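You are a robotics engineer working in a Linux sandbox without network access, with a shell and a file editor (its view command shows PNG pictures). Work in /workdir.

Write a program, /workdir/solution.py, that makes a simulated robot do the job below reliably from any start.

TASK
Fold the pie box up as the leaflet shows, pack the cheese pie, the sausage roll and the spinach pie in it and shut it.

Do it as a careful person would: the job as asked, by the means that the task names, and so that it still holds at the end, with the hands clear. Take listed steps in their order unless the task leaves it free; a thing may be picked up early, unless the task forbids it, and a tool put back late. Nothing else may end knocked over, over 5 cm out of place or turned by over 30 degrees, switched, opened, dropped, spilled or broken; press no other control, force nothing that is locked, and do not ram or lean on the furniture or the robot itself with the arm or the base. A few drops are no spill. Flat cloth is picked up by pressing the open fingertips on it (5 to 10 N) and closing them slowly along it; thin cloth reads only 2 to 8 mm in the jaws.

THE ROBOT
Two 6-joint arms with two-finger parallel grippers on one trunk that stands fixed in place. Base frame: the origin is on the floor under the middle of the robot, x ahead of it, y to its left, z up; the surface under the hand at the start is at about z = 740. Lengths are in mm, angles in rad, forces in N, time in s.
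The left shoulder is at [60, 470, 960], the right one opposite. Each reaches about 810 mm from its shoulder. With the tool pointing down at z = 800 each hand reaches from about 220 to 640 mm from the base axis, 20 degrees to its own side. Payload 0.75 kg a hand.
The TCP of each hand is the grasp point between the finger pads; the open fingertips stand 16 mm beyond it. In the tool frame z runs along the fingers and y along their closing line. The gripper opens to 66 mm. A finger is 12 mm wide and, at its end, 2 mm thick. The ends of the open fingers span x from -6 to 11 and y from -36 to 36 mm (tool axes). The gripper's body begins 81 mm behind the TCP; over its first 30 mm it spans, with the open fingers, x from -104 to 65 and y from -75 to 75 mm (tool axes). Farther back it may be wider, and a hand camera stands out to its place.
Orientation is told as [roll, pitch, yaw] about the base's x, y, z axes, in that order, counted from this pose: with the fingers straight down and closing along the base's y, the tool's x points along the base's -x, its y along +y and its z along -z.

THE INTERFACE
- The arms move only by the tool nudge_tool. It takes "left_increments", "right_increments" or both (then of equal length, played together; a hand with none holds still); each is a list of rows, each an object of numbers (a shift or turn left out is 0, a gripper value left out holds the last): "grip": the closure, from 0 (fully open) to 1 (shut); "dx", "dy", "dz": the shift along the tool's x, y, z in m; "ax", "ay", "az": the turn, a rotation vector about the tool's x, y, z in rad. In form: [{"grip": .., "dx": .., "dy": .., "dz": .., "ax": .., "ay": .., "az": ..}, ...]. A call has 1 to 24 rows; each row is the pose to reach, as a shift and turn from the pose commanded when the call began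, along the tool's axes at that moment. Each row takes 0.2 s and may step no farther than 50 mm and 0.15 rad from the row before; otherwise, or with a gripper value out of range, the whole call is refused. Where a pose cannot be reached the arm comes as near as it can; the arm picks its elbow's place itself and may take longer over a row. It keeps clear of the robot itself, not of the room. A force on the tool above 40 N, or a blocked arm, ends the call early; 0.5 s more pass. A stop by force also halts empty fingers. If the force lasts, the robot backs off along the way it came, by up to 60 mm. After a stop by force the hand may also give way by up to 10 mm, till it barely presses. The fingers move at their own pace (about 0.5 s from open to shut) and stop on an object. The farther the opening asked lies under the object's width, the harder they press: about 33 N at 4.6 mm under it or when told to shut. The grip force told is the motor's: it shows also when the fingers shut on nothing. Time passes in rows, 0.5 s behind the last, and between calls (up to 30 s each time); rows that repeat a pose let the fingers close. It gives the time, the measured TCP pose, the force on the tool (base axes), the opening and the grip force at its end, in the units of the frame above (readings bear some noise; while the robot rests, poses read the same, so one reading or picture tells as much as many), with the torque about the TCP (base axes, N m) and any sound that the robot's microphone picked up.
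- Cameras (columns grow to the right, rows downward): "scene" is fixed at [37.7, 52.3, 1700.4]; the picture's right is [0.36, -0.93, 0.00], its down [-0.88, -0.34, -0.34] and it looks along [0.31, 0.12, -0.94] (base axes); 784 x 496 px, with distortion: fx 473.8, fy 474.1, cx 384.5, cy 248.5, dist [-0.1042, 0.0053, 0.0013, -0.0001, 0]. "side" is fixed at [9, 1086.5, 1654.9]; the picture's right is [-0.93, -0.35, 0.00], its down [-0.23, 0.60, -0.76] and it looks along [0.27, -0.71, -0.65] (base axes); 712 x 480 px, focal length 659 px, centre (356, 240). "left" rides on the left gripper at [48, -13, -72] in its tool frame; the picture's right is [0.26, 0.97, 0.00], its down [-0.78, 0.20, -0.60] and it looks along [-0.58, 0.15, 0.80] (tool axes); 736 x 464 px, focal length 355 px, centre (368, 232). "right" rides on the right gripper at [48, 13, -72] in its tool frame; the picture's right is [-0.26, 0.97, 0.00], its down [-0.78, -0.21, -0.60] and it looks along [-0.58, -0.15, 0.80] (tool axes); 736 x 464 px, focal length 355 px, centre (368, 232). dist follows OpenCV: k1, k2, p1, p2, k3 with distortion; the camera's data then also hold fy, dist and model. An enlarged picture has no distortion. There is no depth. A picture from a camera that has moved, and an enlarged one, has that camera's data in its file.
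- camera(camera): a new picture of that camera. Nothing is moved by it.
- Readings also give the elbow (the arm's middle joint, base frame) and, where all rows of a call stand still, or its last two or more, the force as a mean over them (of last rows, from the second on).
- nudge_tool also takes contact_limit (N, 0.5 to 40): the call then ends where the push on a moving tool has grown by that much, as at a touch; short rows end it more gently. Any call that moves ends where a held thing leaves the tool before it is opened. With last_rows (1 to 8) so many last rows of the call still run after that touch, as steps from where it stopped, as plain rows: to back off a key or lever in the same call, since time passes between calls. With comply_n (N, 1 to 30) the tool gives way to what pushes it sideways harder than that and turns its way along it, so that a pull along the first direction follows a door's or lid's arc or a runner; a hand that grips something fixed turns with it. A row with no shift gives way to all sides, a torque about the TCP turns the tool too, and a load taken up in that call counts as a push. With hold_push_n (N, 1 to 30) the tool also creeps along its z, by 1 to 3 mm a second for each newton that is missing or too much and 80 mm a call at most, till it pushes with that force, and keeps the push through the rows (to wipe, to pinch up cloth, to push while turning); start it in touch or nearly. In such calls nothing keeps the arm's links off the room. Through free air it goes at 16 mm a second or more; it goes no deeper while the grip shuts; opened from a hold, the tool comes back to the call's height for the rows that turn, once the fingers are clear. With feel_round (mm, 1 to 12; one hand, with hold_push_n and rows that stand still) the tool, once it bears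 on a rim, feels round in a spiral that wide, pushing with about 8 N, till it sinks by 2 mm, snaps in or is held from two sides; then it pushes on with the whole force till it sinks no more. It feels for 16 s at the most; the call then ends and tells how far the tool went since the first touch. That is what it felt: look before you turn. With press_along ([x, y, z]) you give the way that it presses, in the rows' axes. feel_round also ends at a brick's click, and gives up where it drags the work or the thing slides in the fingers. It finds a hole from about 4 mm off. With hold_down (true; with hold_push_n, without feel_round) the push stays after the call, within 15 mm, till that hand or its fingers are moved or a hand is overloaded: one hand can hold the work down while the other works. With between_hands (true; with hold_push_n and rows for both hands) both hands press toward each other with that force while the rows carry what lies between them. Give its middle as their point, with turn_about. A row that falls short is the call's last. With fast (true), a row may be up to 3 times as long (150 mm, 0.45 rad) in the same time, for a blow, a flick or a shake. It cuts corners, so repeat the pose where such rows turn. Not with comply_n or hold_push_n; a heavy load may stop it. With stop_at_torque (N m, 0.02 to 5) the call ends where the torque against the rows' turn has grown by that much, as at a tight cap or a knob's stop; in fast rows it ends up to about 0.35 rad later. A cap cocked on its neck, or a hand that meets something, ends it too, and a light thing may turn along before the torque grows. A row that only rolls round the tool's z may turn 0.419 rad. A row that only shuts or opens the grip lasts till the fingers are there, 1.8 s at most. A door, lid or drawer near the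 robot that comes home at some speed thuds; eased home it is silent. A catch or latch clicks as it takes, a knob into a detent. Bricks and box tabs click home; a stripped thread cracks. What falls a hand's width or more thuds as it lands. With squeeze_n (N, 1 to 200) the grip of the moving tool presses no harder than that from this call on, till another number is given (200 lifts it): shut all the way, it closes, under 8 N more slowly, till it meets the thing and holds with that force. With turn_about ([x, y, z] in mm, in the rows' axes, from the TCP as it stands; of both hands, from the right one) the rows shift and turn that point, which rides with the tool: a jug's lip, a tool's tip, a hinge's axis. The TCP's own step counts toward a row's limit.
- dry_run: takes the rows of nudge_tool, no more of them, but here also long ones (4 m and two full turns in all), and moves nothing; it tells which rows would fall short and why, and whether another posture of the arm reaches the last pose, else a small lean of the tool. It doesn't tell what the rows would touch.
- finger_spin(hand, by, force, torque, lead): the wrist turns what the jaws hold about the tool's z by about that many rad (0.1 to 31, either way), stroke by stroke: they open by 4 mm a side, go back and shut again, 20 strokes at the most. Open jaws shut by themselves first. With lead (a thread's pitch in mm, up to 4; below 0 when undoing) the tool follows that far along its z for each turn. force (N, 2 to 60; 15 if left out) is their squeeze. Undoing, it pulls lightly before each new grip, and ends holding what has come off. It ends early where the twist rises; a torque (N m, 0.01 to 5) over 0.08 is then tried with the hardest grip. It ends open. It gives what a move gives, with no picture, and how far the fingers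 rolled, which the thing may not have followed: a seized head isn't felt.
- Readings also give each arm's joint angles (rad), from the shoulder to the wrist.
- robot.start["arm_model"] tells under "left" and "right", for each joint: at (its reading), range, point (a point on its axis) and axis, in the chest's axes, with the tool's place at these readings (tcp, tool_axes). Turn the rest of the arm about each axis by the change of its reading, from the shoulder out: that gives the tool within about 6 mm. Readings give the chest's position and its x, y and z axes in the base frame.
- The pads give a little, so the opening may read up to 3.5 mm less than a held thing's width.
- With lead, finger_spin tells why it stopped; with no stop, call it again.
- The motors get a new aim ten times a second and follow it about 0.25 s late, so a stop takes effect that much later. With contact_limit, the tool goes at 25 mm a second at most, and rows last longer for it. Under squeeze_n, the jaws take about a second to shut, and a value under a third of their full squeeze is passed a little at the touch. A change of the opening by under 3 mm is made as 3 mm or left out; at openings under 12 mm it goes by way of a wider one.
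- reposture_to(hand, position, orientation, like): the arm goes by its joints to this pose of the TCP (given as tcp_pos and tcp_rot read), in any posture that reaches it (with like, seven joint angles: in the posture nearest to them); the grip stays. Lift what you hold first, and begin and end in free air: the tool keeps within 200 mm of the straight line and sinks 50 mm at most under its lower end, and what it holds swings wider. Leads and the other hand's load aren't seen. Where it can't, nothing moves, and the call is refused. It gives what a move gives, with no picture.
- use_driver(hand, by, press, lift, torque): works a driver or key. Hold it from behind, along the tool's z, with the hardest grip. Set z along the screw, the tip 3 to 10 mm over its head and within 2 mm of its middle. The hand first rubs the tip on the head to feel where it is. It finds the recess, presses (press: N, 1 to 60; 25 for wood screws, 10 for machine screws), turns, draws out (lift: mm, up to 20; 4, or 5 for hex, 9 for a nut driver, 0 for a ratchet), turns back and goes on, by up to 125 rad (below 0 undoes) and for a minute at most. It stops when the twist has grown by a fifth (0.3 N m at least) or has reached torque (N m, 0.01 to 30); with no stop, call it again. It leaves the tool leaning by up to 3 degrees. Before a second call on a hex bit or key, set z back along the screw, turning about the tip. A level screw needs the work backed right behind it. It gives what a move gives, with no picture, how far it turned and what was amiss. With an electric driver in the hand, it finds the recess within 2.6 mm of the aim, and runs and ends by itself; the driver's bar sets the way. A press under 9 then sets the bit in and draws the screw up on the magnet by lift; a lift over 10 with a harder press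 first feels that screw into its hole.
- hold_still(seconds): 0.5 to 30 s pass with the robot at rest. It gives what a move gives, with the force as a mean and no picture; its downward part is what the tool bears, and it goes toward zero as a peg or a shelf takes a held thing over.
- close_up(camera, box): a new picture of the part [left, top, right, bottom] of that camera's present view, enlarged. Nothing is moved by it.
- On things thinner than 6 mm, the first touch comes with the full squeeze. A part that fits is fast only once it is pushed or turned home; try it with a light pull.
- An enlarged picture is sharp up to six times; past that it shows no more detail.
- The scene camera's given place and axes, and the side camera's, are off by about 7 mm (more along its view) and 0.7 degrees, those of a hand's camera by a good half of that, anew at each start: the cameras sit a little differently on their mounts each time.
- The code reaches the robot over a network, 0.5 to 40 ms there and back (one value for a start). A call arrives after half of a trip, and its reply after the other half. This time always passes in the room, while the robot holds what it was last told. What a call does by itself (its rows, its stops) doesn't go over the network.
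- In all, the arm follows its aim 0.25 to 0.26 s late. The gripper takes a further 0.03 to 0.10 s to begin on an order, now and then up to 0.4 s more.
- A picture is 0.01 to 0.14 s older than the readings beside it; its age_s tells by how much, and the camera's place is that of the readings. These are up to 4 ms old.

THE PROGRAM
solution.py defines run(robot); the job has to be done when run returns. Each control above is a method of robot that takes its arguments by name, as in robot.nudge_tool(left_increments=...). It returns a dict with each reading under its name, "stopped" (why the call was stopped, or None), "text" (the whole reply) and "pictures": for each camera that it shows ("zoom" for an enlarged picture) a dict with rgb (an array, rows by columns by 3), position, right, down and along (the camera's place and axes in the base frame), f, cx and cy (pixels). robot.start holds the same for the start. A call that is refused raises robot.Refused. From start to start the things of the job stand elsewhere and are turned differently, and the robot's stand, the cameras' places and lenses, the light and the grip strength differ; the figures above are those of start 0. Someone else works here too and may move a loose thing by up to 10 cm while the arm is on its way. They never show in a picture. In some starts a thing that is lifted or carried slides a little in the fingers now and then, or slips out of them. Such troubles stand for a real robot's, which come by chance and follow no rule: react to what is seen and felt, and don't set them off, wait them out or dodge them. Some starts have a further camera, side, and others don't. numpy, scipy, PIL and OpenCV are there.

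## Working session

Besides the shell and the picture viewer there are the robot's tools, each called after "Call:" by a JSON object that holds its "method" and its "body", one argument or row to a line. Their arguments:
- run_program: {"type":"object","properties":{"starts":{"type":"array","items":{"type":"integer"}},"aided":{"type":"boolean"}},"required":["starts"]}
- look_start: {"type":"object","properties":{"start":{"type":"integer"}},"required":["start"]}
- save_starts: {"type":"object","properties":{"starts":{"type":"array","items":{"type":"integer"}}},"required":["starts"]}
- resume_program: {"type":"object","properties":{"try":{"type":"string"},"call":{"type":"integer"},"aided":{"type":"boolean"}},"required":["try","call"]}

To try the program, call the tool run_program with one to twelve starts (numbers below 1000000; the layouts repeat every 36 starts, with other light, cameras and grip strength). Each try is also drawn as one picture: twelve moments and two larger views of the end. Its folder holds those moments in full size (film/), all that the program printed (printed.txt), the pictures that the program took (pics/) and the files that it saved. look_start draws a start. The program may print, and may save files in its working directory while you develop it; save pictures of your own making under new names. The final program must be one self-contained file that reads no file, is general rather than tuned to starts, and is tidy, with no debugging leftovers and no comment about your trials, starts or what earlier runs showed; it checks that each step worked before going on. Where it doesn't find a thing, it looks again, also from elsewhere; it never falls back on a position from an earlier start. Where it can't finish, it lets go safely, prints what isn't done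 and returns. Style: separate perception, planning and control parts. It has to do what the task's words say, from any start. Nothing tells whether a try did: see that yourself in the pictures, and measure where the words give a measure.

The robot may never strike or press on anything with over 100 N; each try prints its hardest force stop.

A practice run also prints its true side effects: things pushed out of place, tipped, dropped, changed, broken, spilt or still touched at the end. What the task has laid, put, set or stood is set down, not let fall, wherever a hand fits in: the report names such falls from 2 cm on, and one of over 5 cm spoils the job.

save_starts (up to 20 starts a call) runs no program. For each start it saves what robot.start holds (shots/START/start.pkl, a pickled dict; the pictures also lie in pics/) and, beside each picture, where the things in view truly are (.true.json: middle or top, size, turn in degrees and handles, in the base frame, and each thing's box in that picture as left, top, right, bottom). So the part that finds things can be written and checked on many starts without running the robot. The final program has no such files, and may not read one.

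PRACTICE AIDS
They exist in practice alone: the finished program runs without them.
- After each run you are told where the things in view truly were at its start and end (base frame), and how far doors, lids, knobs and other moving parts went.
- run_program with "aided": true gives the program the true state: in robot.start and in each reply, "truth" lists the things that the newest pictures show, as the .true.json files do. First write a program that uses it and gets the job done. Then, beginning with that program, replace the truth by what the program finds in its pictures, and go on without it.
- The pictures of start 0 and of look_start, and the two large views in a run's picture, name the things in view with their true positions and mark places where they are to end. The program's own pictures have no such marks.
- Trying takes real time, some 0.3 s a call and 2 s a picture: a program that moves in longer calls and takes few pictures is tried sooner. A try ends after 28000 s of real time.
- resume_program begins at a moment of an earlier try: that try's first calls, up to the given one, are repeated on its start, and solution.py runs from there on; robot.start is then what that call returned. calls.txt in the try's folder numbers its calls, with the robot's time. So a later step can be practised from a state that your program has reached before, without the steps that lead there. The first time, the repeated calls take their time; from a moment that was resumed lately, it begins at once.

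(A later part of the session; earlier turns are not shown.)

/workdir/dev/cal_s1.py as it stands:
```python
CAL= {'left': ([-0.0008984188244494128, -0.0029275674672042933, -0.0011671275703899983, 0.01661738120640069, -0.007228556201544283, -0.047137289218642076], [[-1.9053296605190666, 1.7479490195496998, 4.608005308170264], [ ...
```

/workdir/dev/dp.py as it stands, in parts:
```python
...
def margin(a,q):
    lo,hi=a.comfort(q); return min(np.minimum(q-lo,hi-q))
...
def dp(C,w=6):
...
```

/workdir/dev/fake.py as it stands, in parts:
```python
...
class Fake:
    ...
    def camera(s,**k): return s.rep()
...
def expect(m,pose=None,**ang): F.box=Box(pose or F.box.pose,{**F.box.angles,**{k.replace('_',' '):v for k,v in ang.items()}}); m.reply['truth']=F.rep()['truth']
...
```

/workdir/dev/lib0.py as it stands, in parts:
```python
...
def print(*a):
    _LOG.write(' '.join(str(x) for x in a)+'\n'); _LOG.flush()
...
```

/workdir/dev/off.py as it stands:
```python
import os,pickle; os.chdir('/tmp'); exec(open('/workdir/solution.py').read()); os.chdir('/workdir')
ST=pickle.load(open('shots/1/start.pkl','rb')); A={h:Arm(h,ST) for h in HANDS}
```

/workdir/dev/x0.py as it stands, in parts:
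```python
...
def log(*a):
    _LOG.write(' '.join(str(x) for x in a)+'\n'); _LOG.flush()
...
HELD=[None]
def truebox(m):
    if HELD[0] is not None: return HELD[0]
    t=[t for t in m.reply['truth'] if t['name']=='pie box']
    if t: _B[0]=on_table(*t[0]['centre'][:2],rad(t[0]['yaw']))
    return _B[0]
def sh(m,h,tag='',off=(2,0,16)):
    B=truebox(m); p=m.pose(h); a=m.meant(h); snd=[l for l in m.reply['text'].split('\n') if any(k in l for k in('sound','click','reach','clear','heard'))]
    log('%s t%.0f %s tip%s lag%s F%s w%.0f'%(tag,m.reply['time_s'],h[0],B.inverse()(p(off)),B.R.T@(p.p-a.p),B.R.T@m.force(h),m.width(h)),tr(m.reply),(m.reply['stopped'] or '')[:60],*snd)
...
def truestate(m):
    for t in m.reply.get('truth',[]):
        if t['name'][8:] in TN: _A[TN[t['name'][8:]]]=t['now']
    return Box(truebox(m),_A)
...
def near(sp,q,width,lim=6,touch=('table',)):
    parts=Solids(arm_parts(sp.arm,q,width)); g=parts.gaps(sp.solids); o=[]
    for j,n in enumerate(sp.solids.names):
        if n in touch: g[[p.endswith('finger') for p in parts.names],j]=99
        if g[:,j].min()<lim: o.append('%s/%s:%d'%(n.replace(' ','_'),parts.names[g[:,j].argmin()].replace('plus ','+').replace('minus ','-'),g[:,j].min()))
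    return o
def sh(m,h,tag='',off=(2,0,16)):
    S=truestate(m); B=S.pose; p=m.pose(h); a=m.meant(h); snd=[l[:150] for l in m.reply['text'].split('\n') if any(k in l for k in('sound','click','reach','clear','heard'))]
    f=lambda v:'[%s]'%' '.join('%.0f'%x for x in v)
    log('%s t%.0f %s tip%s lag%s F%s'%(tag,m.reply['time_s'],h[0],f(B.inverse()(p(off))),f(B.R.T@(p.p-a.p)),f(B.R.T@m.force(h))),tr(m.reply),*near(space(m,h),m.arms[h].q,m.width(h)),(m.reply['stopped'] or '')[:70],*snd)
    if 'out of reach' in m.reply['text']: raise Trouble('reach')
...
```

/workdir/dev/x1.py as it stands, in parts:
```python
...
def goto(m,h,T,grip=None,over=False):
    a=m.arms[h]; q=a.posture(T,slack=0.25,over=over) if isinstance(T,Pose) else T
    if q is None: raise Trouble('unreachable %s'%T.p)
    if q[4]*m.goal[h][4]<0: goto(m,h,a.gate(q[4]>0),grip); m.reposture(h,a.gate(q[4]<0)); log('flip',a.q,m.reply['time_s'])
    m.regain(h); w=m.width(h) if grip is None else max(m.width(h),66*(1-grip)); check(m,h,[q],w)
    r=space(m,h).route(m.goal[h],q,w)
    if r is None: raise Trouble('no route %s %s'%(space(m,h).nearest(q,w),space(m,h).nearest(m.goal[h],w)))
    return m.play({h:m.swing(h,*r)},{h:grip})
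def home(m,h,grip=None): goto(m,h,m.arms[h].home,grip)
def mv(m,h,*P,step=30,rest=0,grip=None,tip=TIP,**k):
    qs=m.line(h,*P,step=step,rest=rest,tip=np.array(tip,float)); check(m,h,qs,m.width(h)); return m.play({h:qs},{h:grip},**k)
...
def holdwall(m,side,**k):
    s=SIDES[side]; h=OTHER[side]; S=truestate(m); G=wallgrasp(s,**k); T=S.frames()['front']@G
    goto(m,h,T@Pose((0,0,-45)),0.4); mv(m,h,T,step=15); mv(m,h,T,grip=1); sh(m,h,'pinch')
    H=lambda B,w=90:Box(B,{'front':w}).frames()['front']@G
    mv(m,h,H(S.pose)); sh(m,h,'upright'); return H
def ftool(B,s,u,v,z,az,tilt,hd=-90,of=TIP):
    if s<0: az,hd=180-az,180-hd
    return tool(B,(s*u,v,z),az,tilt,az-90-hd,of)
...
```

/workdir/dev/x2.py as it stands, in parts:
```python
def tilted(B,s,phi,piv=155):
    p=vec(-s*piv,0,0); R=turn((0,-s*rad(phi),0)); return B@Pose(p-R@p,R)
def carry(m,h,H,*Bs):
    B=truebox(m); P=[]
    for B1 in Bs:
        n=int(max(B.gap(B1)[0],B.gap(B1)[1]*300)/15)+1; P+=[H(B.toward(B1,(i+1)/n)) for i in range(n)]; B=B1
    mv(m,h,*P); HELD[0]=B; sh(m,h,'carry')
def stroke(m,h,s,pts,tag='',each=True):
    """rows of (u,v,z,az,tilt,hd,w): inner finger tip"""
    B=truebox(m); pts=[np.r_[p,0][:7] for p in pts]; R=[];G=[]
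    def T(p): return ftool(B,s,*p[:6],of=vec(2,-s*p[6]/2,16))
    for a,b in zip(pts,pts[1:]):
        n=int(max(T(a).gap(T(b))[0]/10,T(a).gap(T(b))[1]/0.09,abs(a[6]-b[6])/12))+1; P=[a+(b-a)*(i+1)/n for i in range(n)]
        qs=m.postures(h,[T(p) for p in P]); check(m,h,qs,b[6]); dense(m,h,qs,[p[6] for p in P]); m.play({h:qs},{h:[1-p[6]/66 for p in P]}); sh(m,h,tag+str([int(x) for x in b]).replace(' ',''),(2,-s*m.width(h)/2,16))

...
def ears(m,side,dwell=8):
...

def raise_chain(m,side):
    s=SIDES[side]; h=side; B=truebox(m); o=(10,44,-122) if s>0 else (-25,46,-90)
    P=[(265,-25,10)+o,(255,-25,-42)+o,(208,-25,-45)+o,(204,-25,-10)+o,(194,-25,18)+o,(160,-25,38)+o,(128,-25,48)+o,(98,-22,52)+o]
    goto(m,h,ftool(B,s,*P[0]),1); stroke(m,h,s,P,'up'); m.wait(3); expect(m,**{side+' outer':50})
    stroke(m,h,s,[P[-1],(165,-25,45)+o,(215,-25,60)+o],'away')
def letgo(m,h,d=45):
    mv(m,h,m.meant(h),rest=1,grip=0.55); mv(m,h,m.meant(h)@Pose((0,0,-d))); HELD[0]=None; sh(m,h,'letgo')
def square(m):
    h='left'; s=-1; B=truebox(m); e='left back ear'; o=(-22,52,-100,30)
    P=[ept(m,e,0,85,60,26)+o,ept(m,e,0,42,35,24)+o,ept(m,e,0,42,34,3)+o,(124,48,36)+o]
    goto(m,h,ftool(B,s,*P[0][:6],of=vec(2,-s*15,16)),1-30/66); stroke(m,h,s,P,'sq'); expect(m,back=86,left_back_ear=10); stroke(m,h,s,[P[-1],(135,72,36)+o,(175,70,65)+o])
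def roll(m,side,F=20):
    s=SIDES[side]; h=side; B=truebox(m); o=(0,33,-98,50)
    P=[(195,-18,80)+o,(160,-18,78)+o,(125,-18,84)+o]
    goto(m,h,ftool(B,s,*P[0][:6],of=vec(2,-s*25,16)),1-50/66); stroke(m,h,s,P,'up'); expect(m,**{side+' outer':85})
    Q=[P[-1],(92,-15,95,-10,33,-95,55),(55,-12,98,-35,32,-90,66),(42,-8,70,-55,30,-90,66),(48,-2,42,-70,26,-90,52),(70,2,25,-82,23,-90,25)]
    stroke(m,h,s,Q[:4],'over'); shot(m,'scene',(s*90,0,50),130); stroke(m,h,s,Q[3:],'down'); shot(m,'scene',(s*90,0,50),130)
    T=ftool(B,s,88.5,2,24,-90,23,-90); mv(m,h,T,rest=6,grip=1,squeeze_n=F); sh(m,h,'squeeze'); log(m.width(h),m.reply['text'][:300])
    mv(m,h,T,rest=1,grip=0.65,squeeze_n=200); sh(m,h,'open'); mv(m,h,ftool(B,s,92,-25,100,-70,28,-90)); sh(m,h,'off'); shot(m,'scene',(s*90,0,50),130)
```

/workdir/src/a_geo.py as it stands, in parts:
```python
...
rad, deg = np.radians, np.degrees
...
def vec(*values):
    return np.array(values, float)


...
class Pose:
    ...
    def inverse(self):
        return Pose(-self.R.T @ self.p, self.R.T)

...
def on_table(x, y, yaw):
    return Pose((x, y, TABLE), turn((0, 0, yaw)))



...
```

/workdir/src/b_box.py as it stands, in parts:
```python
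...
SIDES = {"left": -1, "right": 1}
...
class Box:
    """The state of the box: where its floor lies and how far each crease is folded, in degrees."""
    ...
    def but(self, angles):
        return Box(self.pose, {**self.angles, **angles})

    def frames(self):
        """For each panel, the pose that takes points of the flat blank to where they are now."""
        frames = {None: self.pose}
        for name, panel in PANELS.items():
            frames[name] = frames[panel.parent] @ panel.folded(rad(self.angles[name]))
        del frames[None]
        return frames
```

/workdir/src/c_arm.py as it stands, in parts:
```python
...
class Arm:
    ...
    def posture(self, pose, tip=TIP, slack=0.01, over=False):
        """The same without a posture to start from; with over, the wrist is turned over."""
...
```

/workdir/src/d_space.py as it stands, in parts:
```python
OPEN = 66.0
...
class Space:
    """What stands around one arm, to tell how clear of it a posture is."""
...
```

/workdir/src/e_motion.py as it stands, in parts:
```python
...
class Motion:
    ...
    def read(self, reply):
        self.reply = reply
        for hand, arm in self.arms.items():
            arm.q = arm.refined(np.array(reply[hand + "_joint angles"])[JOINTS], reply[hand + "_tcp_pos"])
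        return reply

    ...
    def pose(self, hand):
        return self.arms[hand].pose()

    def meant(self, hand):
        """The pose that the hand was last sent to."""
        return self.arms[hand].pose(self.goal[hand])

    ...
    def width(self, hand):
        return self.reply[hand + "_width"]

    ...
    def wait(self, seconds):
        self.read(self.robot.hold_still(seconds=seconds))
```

```bash
cd /workdir
python3 - <<'E'
s=open('dev/x2.py').read()
s=s.replace("def stroke(m,h,s,pts,tag='',each=True):","def stroke(m,h,s,pts,tag='',k=-1,**kw):").replace("of=vec(2,-s*p[6]/2,16))\n","of=vec(2,k*s*p[6]/2,16))\n").replace("{h:[1-p[6]/66 for p in P]})","{h:[1-p[6]/66 for p in P]},**kw)").replace("(2,-s*m.width(h)/2,16))","(2,k*s*m.width(h)/2,16))")
a=s.index('def raise_chain'); b=s.index('def letgo')
s=s[:a]+'''def raise_chain(m,side):
    s=SIDES[side]; h=side; B=truebox(m); pol=lambda r,a:(90.7+r*np.cos(rad(a))+2*np.sin(rad(a)),-15,r*np.sin(rad(a))-1)
    az=(15,12,5,-5,-15) if s>0 else (0,-5,-10,-15,-20)
    P=[(250,-15,-18,az[0],62,-90,66),(185,-15,-24,az[0],62,-90,66),pol(85,5)+(az[1],60,-90,66),pol(66,30)+(az[2],54,-90,66),pol(56,60)+(az[3],46,-90,66),pol(54,89)+(az[4],40,-90,66)]
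    goto(m,h,ftool(B,s,*P[0][:6],of=vec(2,s*33,16)),0); stroke(m,h,s,P,'up',k=1); m.wait(4); expect(m,**{side+' outer':50})
    stroke(m,h,s,[P[-1],P[-2],pol(80,40)+P[-2][3:],pol(150,38)+P[-2][3:],pol(170,45)+P[-2][3:]],'away',k=1)
'''+s[b:]
a=s.index('def square'); b=s.index('def roll(')
s=s[:a]+'''def square(m,lam=28):
    h='right'; S=truestate(m); B=S.pose; e='right back ear'; p=lambda w:S.but({'back':w}).frames()[e]((88.5+42,58.5+30,1))
    T=lambda w,dz=0,dv=0:ftool(B,1,*(B.inverse()(p(w))+[0,dv,dz]),-88,lam,-90); w=S.angles['back']
    goto(m,h,T(w,55,-25),0.6); mv(m,h,T(w),step=12); sh(m,h,'at ear'); mv(m,h,T(w),rest=3,grip=1); sh(m,h,'pinch')
    mv(m,h,T((w+92)/2),T(92),step=5); sh(m,h,'pull'); expect(m,back=86); mv(m,h,m.meant(h),rest=1,grip=0.6); mv(m,h,T(92,65,-25)); sh(m,h,'off')
'''+s[b:]
s=s.replace("(55,-12,98,-35,32,-90,66),(42,-8,70,-55,30,-90,66),(48,-2,42,-70,26,-90,52),(70,2,25,-82,23,-90,25)","(52,-12,96,-30,33,-90,56),(42,-8,70,-50,30,-90,56),(50,-2,42,-70,26,-90,45),(70,2,25,-82,23,-90,23)")
open('dev/x2.py','w').write(s)
E
cat > dev/e16.py <<'E'
def go(m):
    H=holdwall(m,'right',u=35,beta=25); expect(m,front=90); B=on_table(385,150,rad(-102)); carry(m,'left',H,tilted(truebox(m),1,10,140),tilted(B,1,18,140)); ears(m,'right')
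    goto(m,'right',ftool(truebox(m),1,270,-20,40,10,44,-122)); carry(m,'left',H,tilted(on_table(370,140,rad(-92)),1,15,140)); raise_chain(m,'right'); home(m,'right')
    B=on_table(368,160,rad(-80)); carry(m,'left',H,tilted(B,1,5,140),B); expect(m,B); mv(m,'left',m.meant('left'),rest=1,grip=0.7); HELD[0]=None; m.robot.camera(camera='scene'); m.wait(0.5)
    mv(m,'left',H(truebox(m))); mv(m,'left',H(truebox(m)),grip=1); square(m); roll(m,'right'); m.robot.camera(camera='scene'); m.wait(1); sh(m,'right')
E
./mk dev/cal_s1.py dev/x1.py dev/x2.py dev/e16.py && N=34 python3 dev/fake.py 349 200 -104 front=87 back=78 | sed 's/lag.*RFE=85//' | cut -c1-150
```

```text
pinch t6 l tip[-35 -62 40] lag[1 -1 -3] F[0 0 0] box(349,200,-1,-104) BW=78 FW=87 front/-finger:0 
upright t7 l tip[-36 -57 41] lag[-1 1 -2] F[0 0 0] box(349,200,-1,-104) BW=78 FW=87 front/+finger:-2 
carry t9 l tip[-34 -58 41] lag[1 1 -2] F[0 0 0] box(349,200,-1,-104) BW=78 FW=90 front/+finger:0 
be[130,89,30,-22,52,-100,30] t16 r tip[127 88 25] lag[-3 -1 -5] F[0 0 0] box(349,200,-1,-104) BW=78 FW=90 right_back_ear/-finger:-4 right_inner/+finge
be[130,68,33,-22,52,-100,30] t18 r tip[132 67 39] lag[1 -2 6] F[0 0 0] box(349,200,-1,-104) BW=78 FW=90 right_back_ear/-finger:-2 
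be[124,44,37,-22,52,-100,30] t19 r tip[127 42 42] lag[2 -2 5] F[0 0 0] box(349,200,-1,-104) BW=78 FW=90 
be[105,27,40,-22,52,-100,30] t20 r tip[103 26 34] lag[-3 -2 -6] F[0 0 0] box(349,200,-1,-104) BW=78 FW=90 
be[76,25,40,-28,50,-100,30] t21 r tip[75 24 34] lag[-2 -2 -6] F[0 0 0] box(349,200,-1,-104) BW=78 FW=90 
    near right wing:10 mg 0.28
be[54,40,37,-28,50,-100,30] t22 r tip[53 43 29] lag[-1 2 -8] F[0 0 0] box(349,200,-1,-104) BW=78 FW=90 floor/+finger:2 right_front_ear/housing:3 
dwell t30 r tip[64 42 19] lag[-1 2 -8] F[0 0 0] box(349,200,-1,-104) BW=78 FW=90 floor/+finger:2 right_front_ear/housing:3 
[80,8,62,-28,50,-100,30] t31 r tip[83 6 68] lag[2 -2 6] F[0 0 0] box(349,200,-1,-104) BW=78 FW=90 
[125,-15,85,-15,46,-95,0] t33 r tip[129 -14 89] lag[4 1 4] F[0 0 0] box(349,200,-1,-104) BW=78 FW=90 
[140,-82,85,0,42,-95,0] t35 r tip[143 -85 89] lag[3 -3 4] F[0 0 0] box(349,200,-1,-104) BW=78 FW=90 
fe[130,-80,28,0,42,-95,0] t37 r tip[130 -79 18] lag[-0 1 -10] F[0 0 0] box(349,200,-1,-104) BW=78 FW=90 RBE=85 right_front_ear/-finger:5 
fe[126,-38,28,0,42,-95,0] t38 r tip[125 -37 22] lag[-2 2 -6] F[0 0 0] box(349,200,-1,-104) BW=78 FW=90 RBE=85 right_front_ear/-finger:3 
fe[103,-19,28,0,44,-95,0] t39 r tip[102 -18 22] lag[-1 2 -6] F[0 0 0] box(349,200,-1,-104) BW=78 FW=90 RBE=85 
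fe[75,-18,28,5,46,-95,0] t40 r tip[74 -17 21] lag[-1 1 -7] F[0 0 0] box(349,200,-1,-104) BW=78 FW=90 RBE=85 
fe[55,-32,30,15,48,-95,0] t42 r tip[54 -31 23] lag[-1 1 -7] F[0 0 0] box(349,200,-1,-104) BW=78 FW=90 RBE=85 right_front_ear/+knuckle:5 
dwell t50 r tip[54 -31 23] lag[-1 1 -7] F[0 0 0] box(349,200,-1,-104) BW=78 FW=90 RBE=85 right_front_ear/+knuckle:5 
[78,-18,50,0,46,-95,0] t51 r tip[80 -20 57] lag[2 -2 7] F[0 0 0] box(349,200,-1,-104) BW=78 FW=90 RBE=85 
[130,-25,80,-10,44,-95,0] t53 r tip[133 -27 85] lag[3 -2 5] F[0 0 0] box(349,200,-1,-104) BW=78 FW=90 RBE=85 
carry t56 l tip[-35 -60 44]  front/-finger:0 
TROUBLE the right hand cannot reach [353. -80. 854.]
```

```bash
cd /workdir && cat > /tmp/t8.py <<'E'
exec(open('dev/dp.py').read())
np.set_printoptions(precision=2)
pol=lambda r,a:(90.7+r*np.cos(rad(a))+2*np.sin(rad(a)),-15,r*np.sin(rad(a))-1)
for pose in((370,140,-92),(370,140,-80)):
  B=tilted(on_table(pose[0],pose[1],rad(pose[2])),1,15,140); print(pose)
  for tip,ti in(((250,-15,-18),62),((185,-15,-24),62),(pol(66,30),54),(pol(56,60),46),(pol(54,89),40)):
    o=[]
    for az in(-20,0,15,30):
      q=A['right'].posture(ftool(B,1,*tip,az,ti,-90,of=vec(2,33,16))); o.append('-' if q is None else '%s'%q[[1,3,4,5]])
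    print(np.round(tip),ti,*o)
E
python3 /tmp/t8.py
```

```text
(370, 140, -92)
[250 -15 -18] 62 [0.3  2.3  0.25 1.76] [0.37 1.4  0.58 2.69] - [ 0.63  0.98  1.16 -2.97]
[185 -15 -24] 62 - [0.52 1.42 0.51 2.77] - [ 0.78  0.99  1.12 -2.87]
[149. -15.  32.] 54 [ 0.49  0.1   0.28 -2.19] [ 0.55  0.72  0.59 -2.71] [ 0.66  0.78  0.89 -2.66] [ 0.82  0.77  1.21 -2.51]
[120. -15.  47.] 46 [ 0.62 -0.03  0.6  -2.03] [ 0.67  0.39  0.79 -2.34] [ 0.78  0.53  1.04 -2.37] [ 0.98  0.59  1.37 -2.27]
[ 94. -15.  53.] 40 [ 0.78 -0.06  0.86 -2.  ] [ 0.84  0.24  1.01 -2.17] [ 0.98  0.38  1.26 -2.18] -
(370, 140, -80)
[250 -15 -18] 62 [0.4  1.58 0.46 2.21] [0.52 1.12 0.84 2.77] - [ 0.85  0.84  1.45 -2.94]
[185 -15 -24] 62 [0.53 1.66 0.37 2.22] [0.64 1.15 0.76 2.84] - [ 0.99  0.86  1.42 -2.83]
[149. -15.  32.] 54 [ 0.53  0.61  0.41 -2.91] [ 0.65  0.75  0.82 -2.92] [ 0.8   0.74  1.15 -2.77] [ 1.06  0.72  1.53 -2.53]
[120. -15.  47.] 46 [ 0.64  0.22  0.64 -2.48] [ 0.75  0.48  0.96 -2.61] [ 0.92  0.54  1.28 -2.53] -
[ 94. -15.  53.] 40 [ 0.78  0.09  0.87 -2.33] [ 0.91  0.33  1.15 -2.42] - -
```

```bash
cd /workdir && python3 - <<'E'
s=open('dev/x2.py').read()
s=s.replace("P=[(250,-15,-18,az[0],62,-90,66),(185,-15,-24,az[0],62,-90,66),pol(85,5)+(az[1],60,-90,66),pol(66,30)+(az[2],54,-90,66),pol(56,60)+(az[3],46,-90,66),pol(54,89)+(az[4],40,-90,66)]",
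"hd=90 if s>0 else -90; P=[(250,-25,-18,az[0],62,hd,66),(185,-25,-24,az[0],62,hd,66),pol(85,5)+(az[1],60,hd,66),pol(66,30)+(az[2],54,hd,66),pol(56,60)+(az[3],46,hd,66),pol(54,89)+(az[4],40,hd,66)]")
s=s.replace(",-15,r*np.sin(rad(a))-1)",",-25,r*np.sin(rad(a))-1)").replace("az=(15,12,5,-5,-15)","az=(10,8,0,-12,-22)")
s=s.replace("of=vec(2,s*33,16)),0); stroke(m,h,s,P,'up',k=1)","of=vec(2,-33,16)),0); stroke(m,h,s,P,'up',k=-s)").replace("'away',k=1)","'away',k=-s)")
open('dev/x2.py','w').write(s)
E
sed -i "s/ftool(truebox(m),1,270,-20,40,10,44,-122)/ftool(truebox(m),1,275,-25,20,10,60,90),0/" dev/e16.py
./mk dev/cal_s1.py dev/x1.py dev/x2.py dev/e16.py && N=40 python3 dev/fake.py 349 200 -104 front=87 back=72 | sed 's/lag.*RFE=85//' | grep -v 'box(3' | cut -c1-150
```

```text
carry t61 l tip[-35 -60 44]  front/-finger:0 
up[185,-25,-24,10,62,90,66] t64 r tip[183 -26 -28]  right_inner/-knuckle:4 
up[175,-25,6,8,60,90,66] t66 r tip[174 -23 15]  
up[148,-25,31,0,54,90,66] t67 r tip[146 -25 29]  
up[120,-25,47,-12,46,90,66] t68 r tip[118 -27 42]  
up[93,-25,52,-22,40,90,66] t69 r tip[92 -27 47]  right_front_ear/-finger:0 
away[120,-25,47,-12,46,90,66] t75 r tip[123 -24 53]  RO=50 right_outer/-finger:2 right_top/-finger:0 right_inner/-knuckle:-2 
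away[153,-25,50,-12,46,90,66] t76 r tip[156 -24 55]  RO=50 
away[210,-25,91,-12,46,90,66] t78 r tip[214 -25 94]  RO=50 
away[212,-25,119,-12,46,90,66] t79 r tip[213 -25 128]  RO=50 
carry t84 l tip[-33 -58 41]  RO=50 front/+finger:0 
at ear t96 r tip[94 29 35]  RO=50 right_outer/+finger:4 right_inner/rail:0 
pinch t97 r tip[94 29 35]  RO=50 right_back_ear/-finger:0 right_inner/rail:0 
pull t98 r tip[90 15 37]  RO=50 right_front_ear/+finger:0 right_back_ear/+finger:-1 right_inner/rail:4 
off t100 r tip[91 -12 101]  RO=50 
    near mg 0.02
up[160,-18,78,0,33,-98,50] t105 r tip[159 -18 73]  RO=50 right_inner/-finger:0 
    near mg 0.12
up[125,-18,84,0,33,-98,50] t107 r tip[124 -20 78]  RO=50 
over[92,-15,95,-10,33,-95,55] t108 r tip[91 -16 89]  RO=85 right_inner/-finger:-8 
over[52,-12,96,-30,33,-90,56] t109 r tip[50 -13 90]  RO=85 right_outer/+finger:2 right_top/+finger:2 right_inner/+finger:4 
over[42,-8,70,-50,30,-90,56] t110 r tip[41 -10 63]  RO=85 right_front_ear/+finger:0 right_outer/+finger:0 right_top/+finger:5 right_
down[50,-2,42,-70,26,-90,45] t111 r tip[50 -4 34]  RO=85 right_front_ear/+finger:0 right_back_ear/+finger:2 right_outer/+finger:0 ri
    near mg 0.10
down[70,2,25,-82,23,-90,23] t112 r tip[71 0 17]  RO=85 front/-knuckle:4 right_front_ear/+finger:0 right_back_ear/+finger:0 right_oute
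squeeze t114 r tip[89 -0 17]  RO=85 front/-knuckle:4 right_front_ear/+finger:-3 right_back_ear/+finger:0 right_outer/+knuckle:-7 righ
0.0 
open t115 r tip[89 -0 17]  RO=85 front/-knuckle:4 right_front_ear/+finger:5 right_back_ear/+finger:5 right_outer/+knuckle:2 right_top
off t116 r tip[91 -26 106]  RO=85 right_inner/+finger:1 
 t117 r tip[91 -26 106]  RO=85 right_inner/+finger:1 
```

Call:
{"method": "resume_program", "body": {
  "try": "runs/048_start1",
  "call": 113,
  "aided": true
}}

```text
start 1: the program ran to its end; ended at 362 s after 75 calls; force stops 0; side effects: pie box front is still touched; pie box right inner is still touched; picture: runs/050_start1/film.png
truly, at the start (base frame, mm): pie box middle [371.0, 172.0, 741.0], turned -96.0 degrees; cheese pie middle [526.0, -306.0, 754.0], turned 54.0 degrees; pie box inside top [375.0, 171.0, 742.0], turned -96.0 degrees; sausage roll middle [455.0, -255.0, 755.0], turned 54.0 degrees; spinach pie middle [383.0, -203.0, 754.0], turned 54.0 degrees; pastry tray middle [455.0, -255.0, 744.0], turned 54.0 degrees; pie box front wall middle [281.0, 181.0, 741.0], turned to 0.0 degrees (shut 90.0, open 0.0); pie box right front ear middle [271.0, 67.0, 741.0], turned to -0.0 degrees (shut 90.0, open 0.0); pie box right outer wall middle [359.0, 49.0, 741.0], turned to -0.0 degrees (shut 90.0, open 0.0); pie box right wall top middle [356.0, 15.0, 741.0], turned to 0.0 degrees (shut 90.0, open 0.0); pie box back wall middle [461.0, 163.0, 741.0], turned to -0.0 degrees (shut 90.0, open 0.0); pie box right back ear middle [448.0, 49.0, 741.0], turned to 0.0 degrees (shut 90.0, open 0.0); pie box right inner wall middle [352.0, -18.0, 741.0], turned to 0.0 degrees (shut 90.0, open 0.0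); pie box left front ear middle [294.0, 294.0, 741.0], turned to -0.0 degrees (shut 90.0, open 0.0); pie box left outer wall middle [383.0, 294.0, 741.0], turned to -0.0 degrees (shut 90.0, open 0.0); pie box left back ear middle [471.0, 277.0, 741.0], turned to 0.0 degrees (shut 90.0, open 0.0)
truly, at the end (base frame, mm): pie box middle [368.0, 148.0, 746.0], turned -81.0 degrees; cheese pie middle [526.0, -306.0, 754.0], turned 54.0 degrees; pie box inside top [372.0, 148.0, 747.0], turned -81.0 degrees; sausage roll middle [455.0, -255.0, 755.0], turned 54.0 degrees; spinach pie middle [383.0, -203.0, 754.0], turned 54.0 degrees; pie box right inner wall middle [383.0, 53.0, 826.0], turned to 68.5 degrees (shut 90.0, open 0.0); pie box front wall middle [310.0, 140.0, 778.0], turned to 89.4 degrees (shut 90.0, open 0.0); pie box right wall top middle [387.0, 26.0, 809.0], turned to 21.6 degrees (shut 90.0, open 0.0); pie box left front ear middle [292.0, 253.0, 771.0], turned to 0.9 degrees (shut 90.0, open 0.0); pie box right front ear middle [349.0, 56.0, 781.0], turned to 87.6 degrees (shut 90.0, open 0.0); pie box right outer wall middle [385.0, 42.0, 778.0], turned to 57.7 degrees (shut 90.0, open 0.0); pie box right back ear middle [424.0, 67.0, 787.0], turned to 85.9 degrees (shut 90.0, open 0.0); pie box left outer wall middle [349.0, 269.0, 741.0], turned to 1.8 degrees (shut 90.0, open 0.0); pie box right lid wing middle [477.0, 63.0, 868.0], turned to 0.2 degrees (shut 90.0, open 0.0); pie box back wall middle [435.0, 160.0, 777.0], turned to 73.1 degrees (shut 90.0, open 0.0); pie box left wall top middle [343.0, 303.0, 741.0], turned to 0.9 degrees (shut 90.0, open 0.0)
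truly, parts that move: pie box front wall turns from 90 (shut) to 0 (open) degrees: 0 at the start, 0 to 90.3 on the way, 89.4 at the end; pie box right front ear turns from 90 (shut) to 0 (open) degrees: -0 at the start, -7.1 to 147.3 on the way, 87.6 at the end; pie box right outer wall turns from 90 (shut) to 0 (open) degrees: -0 at the start, -6.6 to 90.4 on the way, 57.7 at the end; pie box right wall top turns from 90 (shut) to 0 (open) degrees: 0 at the start, 0 to 43 on the way, 21.6 at the end; pie box back wall turns from 90 (shut) to 0 (open) degrees: -0 at the start, -0 to 97.9 on the way, 73.1 at the end; pie box right back ear turns from 90 (shut) to 0 (open) degrees: 0 at the start, -8.4 to 145.2 on the way, 85.9 at the end; pie box right inner wall turns from 90 (shut) to 0 (open) degrees: 0 at the start, 0 to 113 on the way, 68.5 at the end; pie box left front ear turns from 90 (shut) to 0 (open) degrees: -0 at the start, -0 to 0.9 on the way, 0.9 at the end
```

```bash
cd /workdir && W=200 ./lg 70 | tail -n +22 | sed 's/ LBE=-4//; s/ LT=[0-9]//' ; tail -1 $(ls -d runs/0* | tail -1)/calls.txt | cut -c1-200
```

```text
fe[55,-32,30,15,48,-95,0] t278 r tip[56 -30 30] lag[1 2 -0] F[9 -3 -2] box(387,157,41,-102) TILT15 BW=70 FW=89 RBE=86 RFE=147 right_front_ear/-finger:0 
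dwell t287 r tip[56 -30 30] lag[1 2 0] F[5 -2 -1] box(387,156,40,-102) TILT15 BW=70 FW=89 RBE=86 RFE=146 right_front_ear/-finger:0 
[78,-18,50,0,46,-95,0] t288 r tip[78 -17 52] lag[-0 1 2] F[-7 3 1] box(387,156,40,-102) TILT15 BW=70 FW=89 RBE=86 RFE=105 right_front_ear/+finger:0 
[130,-25,80,-10,44,-95,0] t290 r tip[129 -24 81] lag[-1 1 1] F[-7 2 2] box(387,156,40,-102) TILT15 BW=70 FW=89 RBE=86 RFE=87 
carry t298 l tip[-37 -57 42] lag[-2 1 -1] F[1 4 -4] box(371,146,33,-92) TILT12 BW=70 FW=88 LI=5 RFE=87 front/+finger:0 
up[185,-25,-24,10,62,90,66] t302 r tip[186 -26 -25] lag[1 -0 -1] F[4 -3 2] box(371,146,33,-92) TILT12 BW=70 FW=88 RBE=86 RFE=87 
up[175,-25,6,8,60,90,66] t303 r tip[177 -23 5] lag[2 2 -1] F[0 1 -3] box(371,146,33,-92) TILT12 BW=70 FW=88 RBE=86 RFE=87 RI=5 RO=10 RT=5 right_inner/-knuckle:5 
up[148,-25,31,0,54,90,66] t304 r tip[151 -23 32] lag[2 2 0] F[6 -2 -1] box(371,147,33,-92) TILT12 BW=70 FW=88 RBE=86 RFE=87 RO=34 
up[120,-25,47,-12,46,90,66] t306 r tip[122 -24 45] lag[2 1 -2] F[7 -2 -2] box(371,147,33,-91) TILT12 BW=70 FW=88 RBE=86 RFE=87 RO=60 right_outer/-finger:4 
up[93,-25,52,-22,40,90,66] t307 r tip[96 -23 52] lag[2 2 -1] F[8 -4 -2] box(371,147,33,-91) TILT12 BW=70 FW=88 RBE=88 RFE=89 RO=88 right_front_ear/-finger:5 right_outer/-finger:2 
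away[120,-25,47,-12,46,90,66] t313 r tip[119 -25 49] lag[-1 0 1] F[-7 4 -0] box(370,147,33,-91) TILT12 BW=70 FW=88 RBE=86 RFE=87 RO=65 right_outer/-finger:4 
away[153,-25,50,-12,46,90,66] t314 r tip[150 -25 53] lag[-3 -0 2] F[-7 4 0] box(370,147,33,-92) TILT12 BW=70 FW=88 RBE=86 RFE=87 RO=47 
away[210,-25,91,-12,46,90,66] t317 r tip[210 -25 94] lag[-0 0 2] F[-5 4 1] box(370,147,33,-92) TILT12 BW=70 FW=88 RFE=87 RO=47 
away[212,-25,119,-12,46,90,66] t318 r tip[213 -25 118] lag[1 1 -1] F[-0 -0 -3] box(370,147,33,-92) TILT12 BW=70 FW=88 LI=4 RFE=87 RO=47 
carry t323 l tip[-35 -58 43] lag[-0 0 0] F[-4 -2 4] box(368,159,1,-80) TILT1 BW=70 FW=90 RBE=85 RFE=87 RO=46 front/-finger:0 
at ear t336 r tip[92 25 42] lag[1 -2 -1] F[8 -6 2] box(369,157,0,-79) BW=70 FW=89 RBE=85 RFE=87 RO=46 
pinch t338 r tip[89 28 43] lag[-1 -2 -1] F[2 -3 1] box(369,156,0,-80) BW=70 FW=89 RBE=89 RFE=86 RO=46 right_back_ear/+finger:0 
pull t339 r tip[90 26 41] lag[1 7 12] F[-8 5 2] box(368,155,0,-81) BW=72 FW=90 RBE=89 RFE=87 RO=45 right_back_ear/-finger:0 
off t342 r tip[88 -7 96] lag[-1 1 1] F[-8 5 -1] box(368,155,0,-80) BW=72 FW=90 RBE=85 RFE=87 RO=45 
    near mg 0.00
up[160,-18,78,0,33,-98,50] t347 r tip[162 -18 76] lag[2 -0 -3] F[3 -4 1] box(368,155,0,-80) BW=72 FW=89 RBE=85 RFE=87 RO=55 right_inner/-finger:0 
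    near mg 0.08
up[125,-18,84,0,33,-98,50] t348 r tip[127 -19 83] lag[2 -1 -1] F[4 -4 1] box(368,155,0,-80) BW=72 FW=89 RBE=85 RFE=88 RO=71 right_inner/-finger:0 
over[92,-15,95,-10,33,-95,55] t350 r tip[94 -15 94] lag[1 0 -0] F[4 -5 0] box(368,155,0,-80) BW=72 FW=89 RBE=89 RFE=89 RO=89 right_inner/-finger:1 
over[52,-12,96,-30,33,-90,56] t351 r tip[57 -12 95] lag[4 3 -1] F[6 -5 2] box(370,157,0,-79) BW=72 FW=89 RBE=95 RFE=90 RI=12 RO=90 RT=43 right_inner/-finger:2 
over[42,-8,70,-50,30,-90,56] t352 r tip[45 -9 72] lag[2 2 2] F[7 -4 2] box(370,157,0,-79) BW=72 FW=89 RBE=95 RFE=90 RI=50 RO=90 RT=41 right_inner/-finger:1 
down[50,-2,42,-70,26,-90,45] t354 r tip[48 -2 52] lag[-4 3 10] F[3 -3 8] box(372,159,0,-78) BW=72 FW=89 RBE=91 RFE=90 RI=98 RO=90 RT=19 right_front_ear/+finger:2 right_outer/+finger:0 right_inner/-fin
    near mg 0.08
down[70,2,25,-82,23,-90,23] t355 r tip[57 -1 48] lag[-10 3 22] F[8 -7 12] box(373,161,0,-77) BW=72 FW=89 RBE=90 RFE=90 RI=112 RO=90 RT=16 right_front_ear/+finger:1 right_outer/+finger:0 right_top/+fin
squeeze t357 r tip[75 -2 46] lag[-16 3 22] F[2 -2 9] box(372,159,0,-78) BW=73 FW=89 RBE=89 RFE=89 RI=110 RO=90 RT=20 right_front_ear/+finger:2 right_outer/+finger:0 right_top/+finger:3 right_inner/-fi
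34.0 time_s: 356.8
left_tcp_pos: [303.6, 193.2, 795.5]
left_tcp_rot: [0.026, 0.426, 1.793]
left_contact_force: [-0.2, 1.3, -0.1]
left_mean force: [0.02, 0.72, 0.33]
left_wrist_torque: [0.0, -0.05, 0.05]
left_width: 1.1
left_finger_force: 31.9
left_joint angles: [0.702, 0.286, 0.0, 2.293, 0.89, 0.356, 1.6
open t358 r tip[77 -2 46] lag[-14 3 22] F[0 -0 13] box(372,159,0,-78) BW=73 FW=89 RBE=89 RFE=89 RI=113 RO=90 RT=21 right_front_ear/+finger:2 right_outer/+finger:0 right_top/+finger:3 right_inner/-fing
off t360 r tip[87 -20 103] lag[0 0 0] F[2 -1 0] box(368,148,5,-81) TILT3 BW=73 FW=89 RBE=85 RFE=87 RI=68 RO=57 RT=21 stopped in row 3 (right hand): the held thing left the tool; the comma
 t362 r tip[87 -20 103] lag[0 0 0] F[0 -1 0] box(368,148,5,-81) TILT3 BW=73 FW=89 RBE=85 RFE=87 RI=68 RO=57 RT=21 
188 361.8 s hold_still
```

```bash
cd /workdir && d=runs/050_start1; grep -n -i -E "reach|clear|short" $d/printed.txt $d/calls.txt | head; sed -n '165,172p' $d/calls.txt; python3 - <<'E'
import sys; sys.argv=['x']
exec(open('dev/dp.py').read())
np.set_printoptions(precision=2)
B=on_table(369,157,rad(-80))
for v,z in((30,44),(25,38),(19,30)):
    q=A['right'].posture(ftool(B,1,89,v,z,-88,28,-90)); print(q,margin(A['right'],q),near(Space(A['right'],{},Box(B)),q,10,40))
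print(A['right'].limits)
E
```

```text
165 327.3 s nudge_tool
166 332.8 s nudge_tool
167 334.3 s nudge_tool
168 336.1 s nudge_tool
169 337.6 s nudge_tool
170 338.9 s nudge_tool
171 340.5 s nudge_tool
172 341.6 s nudge_tool
[ 1.12  1.07  0.77 -0.45  1.04 -2.02] 0.09209552109581232 []
[ 1.13  1.06  0.8  -0.46  1.02 -2.  ] 0.0988948741968152 []
[ 1.14  1.06  0.84 -0.47  0.99 -1.97] 0.10382098274037 ['deck/housing:37']
[[-3.05  3.05]
 [-1.82  1.22]
 [ 0.03  3.11]
 [-3.05  3.05]
 [-1.83  2.2 ]
 [-3.05  3.05]]
```

View /workdir/pics/m.png

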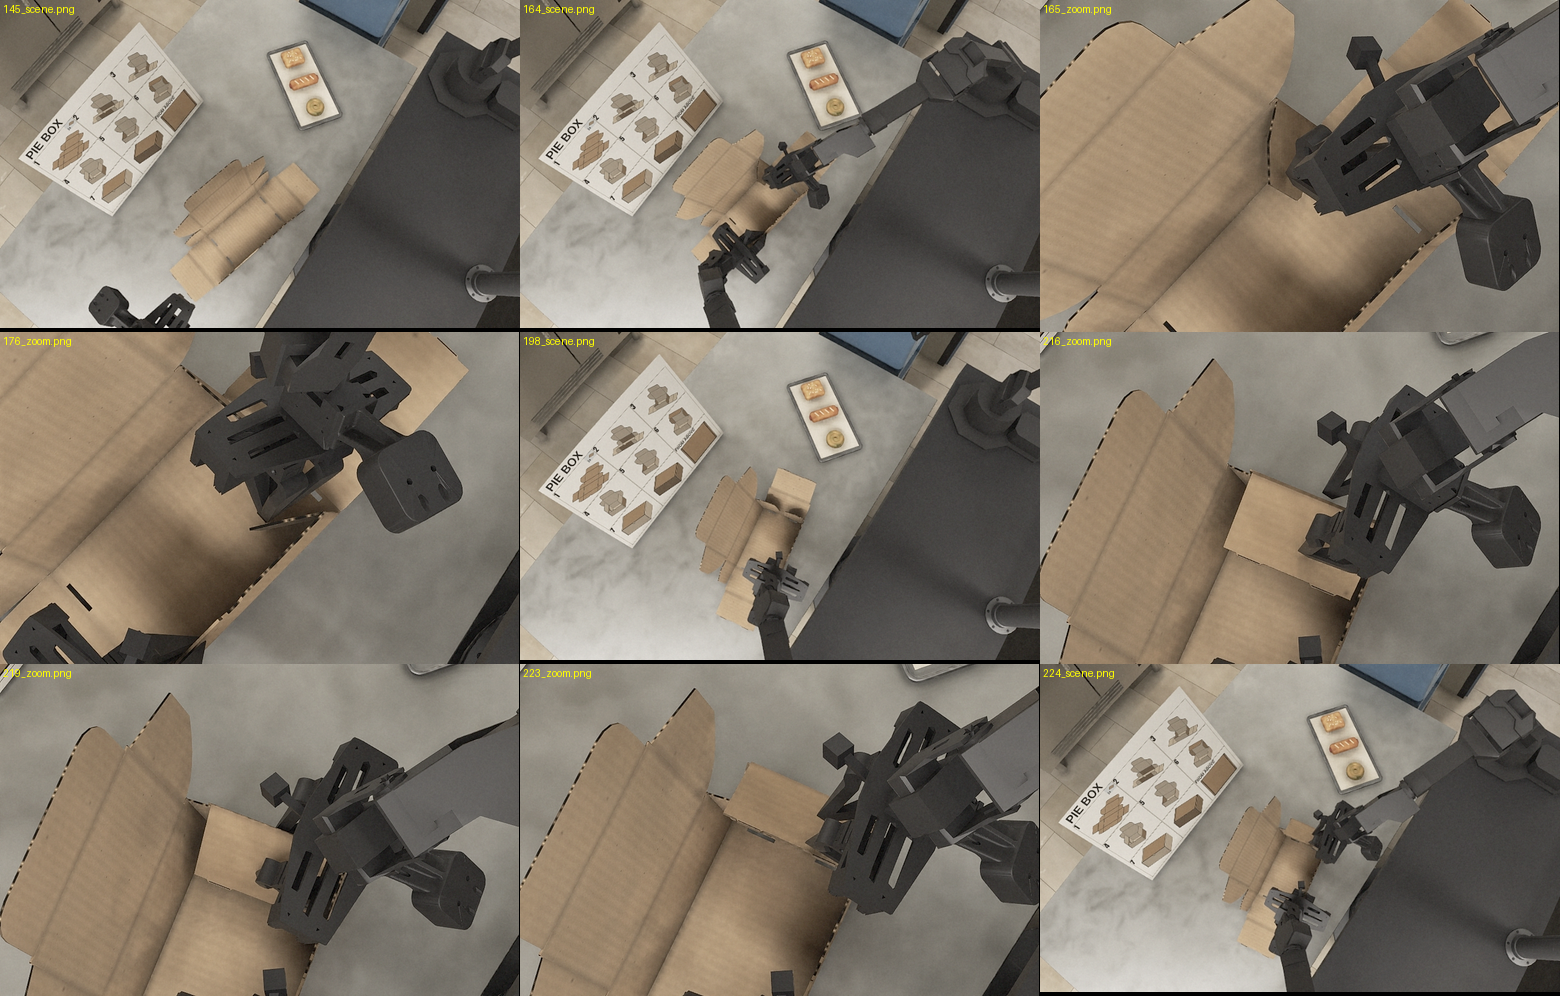

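```bash
cd /workdir && python3 - <<'E'
s=open('dev/x2.py').read()
s=s.replace("mv(m,h,T(w),rest=3,grip=1); sh(m,h,'pinch')","mv(m,h,T(w),rest=8,grip=1,squeeze_n=4); sh(m,h,'pinch'); log(m.reply[h+'_finger_force'],m.width(h))")
s=s.replace("mv(m,h,T((w+92)/2),T(92),step=5); sh(m,h,'pull'); expect(m,back=86); mv(m,h,m.meant(h),rest=1,grip=0.6)","mv(m,h,T((w+92)/2),T(94),step=4,rest=2); sh(m,h,'pull'); expect(m,back=86); mv(m,h,m.meant(h),rest=1,grip=0.6,squeeze_n=200)")
s=s.replace("log(m.width(h),m.reply['text'][:300])","log(m.width(h),m.reply.keys() if 0 else [k+':'+str(v) for k,v in m.reply.items() if 'sound' in k])")
open('dev/x2.py','w').write(s)
E
cat > dev/e17.py <<'E'
def go(m):
    square(m); roll(m,'right'); m.robot.camera(camera='scene'); m.wait(1); sh(m,'right')
E
./mk dev/cal_s1.py dev/x1.py dev/x2.py dev/e17.py; sed -n '158,166p' runs/050_start1/calls.txt
```

```text
158 317.7 s nudge_tool
159 320.9 s nudge_tool
160 323.1 s nudge_tool
161 324.6 s nudge_tool
162 324.6 s camera
163 325.7 s hold_still
164 326.4 s nudge_tool
165 327.3 s nudge_tool
166 332.8 s nudge_tool
```

Call:
{"method": "resume_program", "body": {
  "try": "runs/050_start1",
  "call": 165,
  "aided": true
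}}

```text
start 1: the program ran to its end; ended at 366 s after 27 calls; force stops 0; side effects: pie box front is still touched; pie box right inner is still touched; picture: runs/051_start1/film.png
truly, at the start (base frame, mm): pie box middle [371.0, 172.0, 741.0], turned -96.0 degrees; cheese pie middle [526.0, -306.0, 754.0], turned 54.0 degrees; pie box inside top [375.0, 171.0, 742.0], turned -96.0 degrees; sausage roll middle [455.0, -255.0, 755.0], turned 54.0 degrees; spinach pie middle [383.0, -203.0, 754.0], turned 54.0 degrees; pastry tray middle [455.0, -255.0, 744.0], turned 54.0 degrees; pie box front wall middle [281.0, 181.0, 741.0], turned to 0.0 degrees (shut 90.0, open 0.0); pie box right front ear middle [271.0, 67.0, 741.0], turned to -0.0 degrees (shut 90.0, open 0.0); pie box right outer wall middle [359.0, 49.0, 741.0], turned to -0.0 degrees (shut 90.0, open 0.0); pie box right wall top middle [356.0, 15.0, 741.0], turned to 0.0 degrees (shut 90.0, open 0.0); pie box back wall middle [461.0, 163.0, 741.0], turned to -0.0 degrees (shut 90.0, open 0.0); pie box right back ear middle [448.0, 49.0, 741.0], turned to 0.0 degrees (shut 90.0, open 0.0); pie box right inner wall middle [352.0, -18.0, 741.0], turned to 0.0 degrees (shut 90.0, open 0.0); pie box left front ear middle [294.0, 294.0, 741.0], turned to -0.0 degrees (shut 90.0, open 0.0); pie box left outer wall middle [383.0, 294.0, 741.0], turned to -0.0 degrees (shut 90.0, open 0.0); pie box left back ear middle [471.0, 277.0, 741.0], turned to 0.0 degrees (shut 90.0, open 0.0)
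truly, at the end (base frame, mm): pie box middle [368.0, 147.0, 747.0], turned -81.0 degrees; cheese pie middle [526.0, -306.0, 754.0], turned 54.0 degrees; pie box inside top [372.0, 148.0, 748.0], turned -81.0 degrees; sausage roll middle [455.0, -255.0, 755.0], turned 54.0 degrees; spinach pie middle [383.0, -203.0, 754.0], turned 54.0 degrees; pie box right inner wall middle [384.0, 50.0, 824.0], turned to 68.9 degrees (shut 90.0, open 0.0); pie box front wall middle [310.0, 140.0, 778.0], turned to 89.2 degrees (shut 90.0, open 0.0); pie box right wall top middle [388.0, 23.0, 807.0], turned to 26.1 degrees (shut 90.0, open 0.0); pie box right front ear middle [350.0, 55.0, 782.0], turned to 87.2 degrees (shut 90.0, open 0.0); pie box left front ear middle [293.0, 253.0, 771.0], turned to 0.9 degrees (shut 90.0, open 0.0); pie box right outer wall middle [385.0, 40.0, 778.0], turned to 54.1 degrees (shut 90.0, open 0.0); pie box right back ear middle [422.0, 66.0, 787.0], turned to 85.9 degrees (shut 90.0, open 0.0); pie box left outer wall middle [350.0, 269.0, 742.0], turned to 1.9 degrees (shut 90.0, open 0.0); pie box right lid wing middle [472.0, 62.0, 871.0], turned to 0.2 degrees (shut 90.0, open 0.0); pie box back wall middle [434.0, 159.0, 778.0], turned to 75.9 degrees (shut 90.0, open 0.0); pie box left wall top middle [344.0, 303.0, 741.0], turned to 1.0 degrees (shut 90.0, open 0.0)
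truly, parts that move: pie box front wall turns from 90 (shut) to 0 (open) degrees: 0 at the start, 0 to 90.3 on the way, 89.2 at the end; pie box right front ear turns from 90 (shut) to 0 (open) degrees: -0 at the start, -7.1 to 147.3 on the way, 87.2 at the end; pie box right outer wall turns from 90 (shut) to 0 (open) degrees: -0 at the start, -6.6 to 90.4 on the way, 54.1 at the end; pie box right wall top turns from 90 (shut) to 0 (open) degrees: 0 at the start, 0 to 51 on the way, 26.1 at the end; pie box back wall turns from 90 (shut) to 0 (open) degrees: -0 at the start, -0 to 97.9 on the way, 75.9 at the end; pie box right back ear turns from 90 (shut) to 0 (open) degrees: 0 at the start, -8.4 to 145.2 on the way, 85.9 at the end; pie box right inner wall turns from 90 (shut) to 0 (open) degrees: 0 at the start, 0 to 115.7 on the way, 68.9 at the end; pie box left front ear turns from 90 (shut) to 0 (open) degrees: -0 at the start, -0 to 0.9 on the way, 0.9 at the end
```

```bash
cd /workdir && W=200 ./lg 70 | sed 's/ LBE=-4//; s/ LT=[0-9]//' ; tail -1 $(ls -d runs/0* | tail -1)/calls.txt | cut -c1-200
```

```text
runs/051_start1
at ear t338 r tip[91 26 42] lag[1 -3 -1] F[7 -6 2] box(369,157,0,-79) BW=70 FW=89 RBE=85 RFE=87 RO=46 
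pinch t342 r tip[89 28 42] lag[-0 -1 -1] F[-1 1 0] box(369,156,0,-79) BW=70 FW=89 RBE=88 RFE=86 RO=46 right_back_ear/+finger:0 
5.9 1.5
pull t344 r tip[90 26 39] lag[1 8 11] F[-7 6 2] box(368,155,0,-80) BW=74 FW=89 RBE=88 RFE=87 RO=46 right_back_ear/-finger:0 
off t346 r tip[88 -6 96] lag[-1 0 1] F[-7 6 -2] box(368,155,0,-80) BW=74 FW=89 RBE=85 RFE=87 RO=46 
    near mg 0.00
up[160,-18,78,0,33,-98,50] t352 r tip[162 -18 75] lag[2 -1 -3] F[3 -5 1] box(369,155,0,-80) BW=74 FW=89 RBE=85 RFE=87 RO=55 right_inner/-finger:0 
    near mg 0.08
up[125,-18,84,0,33,-98,50] t353 r tip[127 -19 83] lag[2 -1 -1] F[4 -4 1] box(369,155,0,-80) BW=74 FW=89 RBE=85 RFE=88 RO=70 right_inner/-finger:0 
over[92,-15,95,-10,33,-95,55] t355 r tip[93 -15 95] lag[1 0 -0] F[5 -5 2] box(369,155,0,-80) BW=74 FW=89 RBE=89 RFE=89 RO=89 right_inner/-finger:1 
over[52,-12,96,-30,33,-90,56] t356 r tip[57 -11 95] lag[4 3 -0] F[6 -4 1] box(370,157,0,-79) BW=74 FW=89 RBE=94 RFE=90 RI=12 RO=90 RT=42 right_inner/-finger:2 
over[42,-8,70,-50,30,-90,56] t358 r tip[45 -8 71] lag[1 2 1] F[6 -5 2] box(370,157,0,-79) BW=74 FW=89 RBE=96 RFE=90 RI=41 RO=90 RT=50 right_inner/-finger:1 
down[50,-2,42,-70,26,-90,45] t359 r tip[48 -3 46] lag[-3 1 4] F[8 -5 5] box(371,158,0,-78) BW=75 FW=89 RBE=92 RFE=90 RI=93 RO=90 RT=31 right_front_ear/+finger:2 right_outer/+finger:0 right_inner/-fing
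    near mg 0.08
down[70,2,25,-82,23,-90,23] t360 r tip[62 -1 41] lag[-7 2 15] F[9 -8 10] box(372,160,0,-77) BW=75 FW=89 RBE=89 RFE=89 RI=115 RO=90 RT=25 right_front_ear/+finger:1 right_outer/+finger:0 right_top/+fing
squeeze t362 r tip[79 -1 39] lag[-11 1 15] F[-1 1 9] box(371,157,0,-79) BW=76 FW=89 RBE=89 RFE=89 RI=115 RO=89 RT=30 right_front_ear/+finger:1 right_outer/+finger:0 right_top/+finger:3 right_inner/-fi
25.9 []
open t363 r tip[79 -1 39] lag[-11 2 15] F[-2 -1 10] box(371,157,0,-79) BW=76 FW=89 RBE=89 RFE=89 RI=115 RO=89 RT=31 right_front_ear/+finger:1 right_outer/+finger:0 right_top/+finger:3 right_inner/-fin
off t365 r tip[86 -21 102] lag[0 0 0] F[2 -1 -1] box(369,147,5,-81) TILT3 BW=75 FW=89 RBE=85 RFE=87 RI=68 RO=54 RT=26 stopped in row 3 (right hand): the held thing left the tool; the comma
 t366 r tip[86 -20 102] lag[-0 0 0] F[1 -0 -0] box(368,147,6,-81) TILT3 BW=75 FW=89 RBE=85 RFE=87 RI=68 RO=54 RT=26 
192 366.3 s hold_still
```

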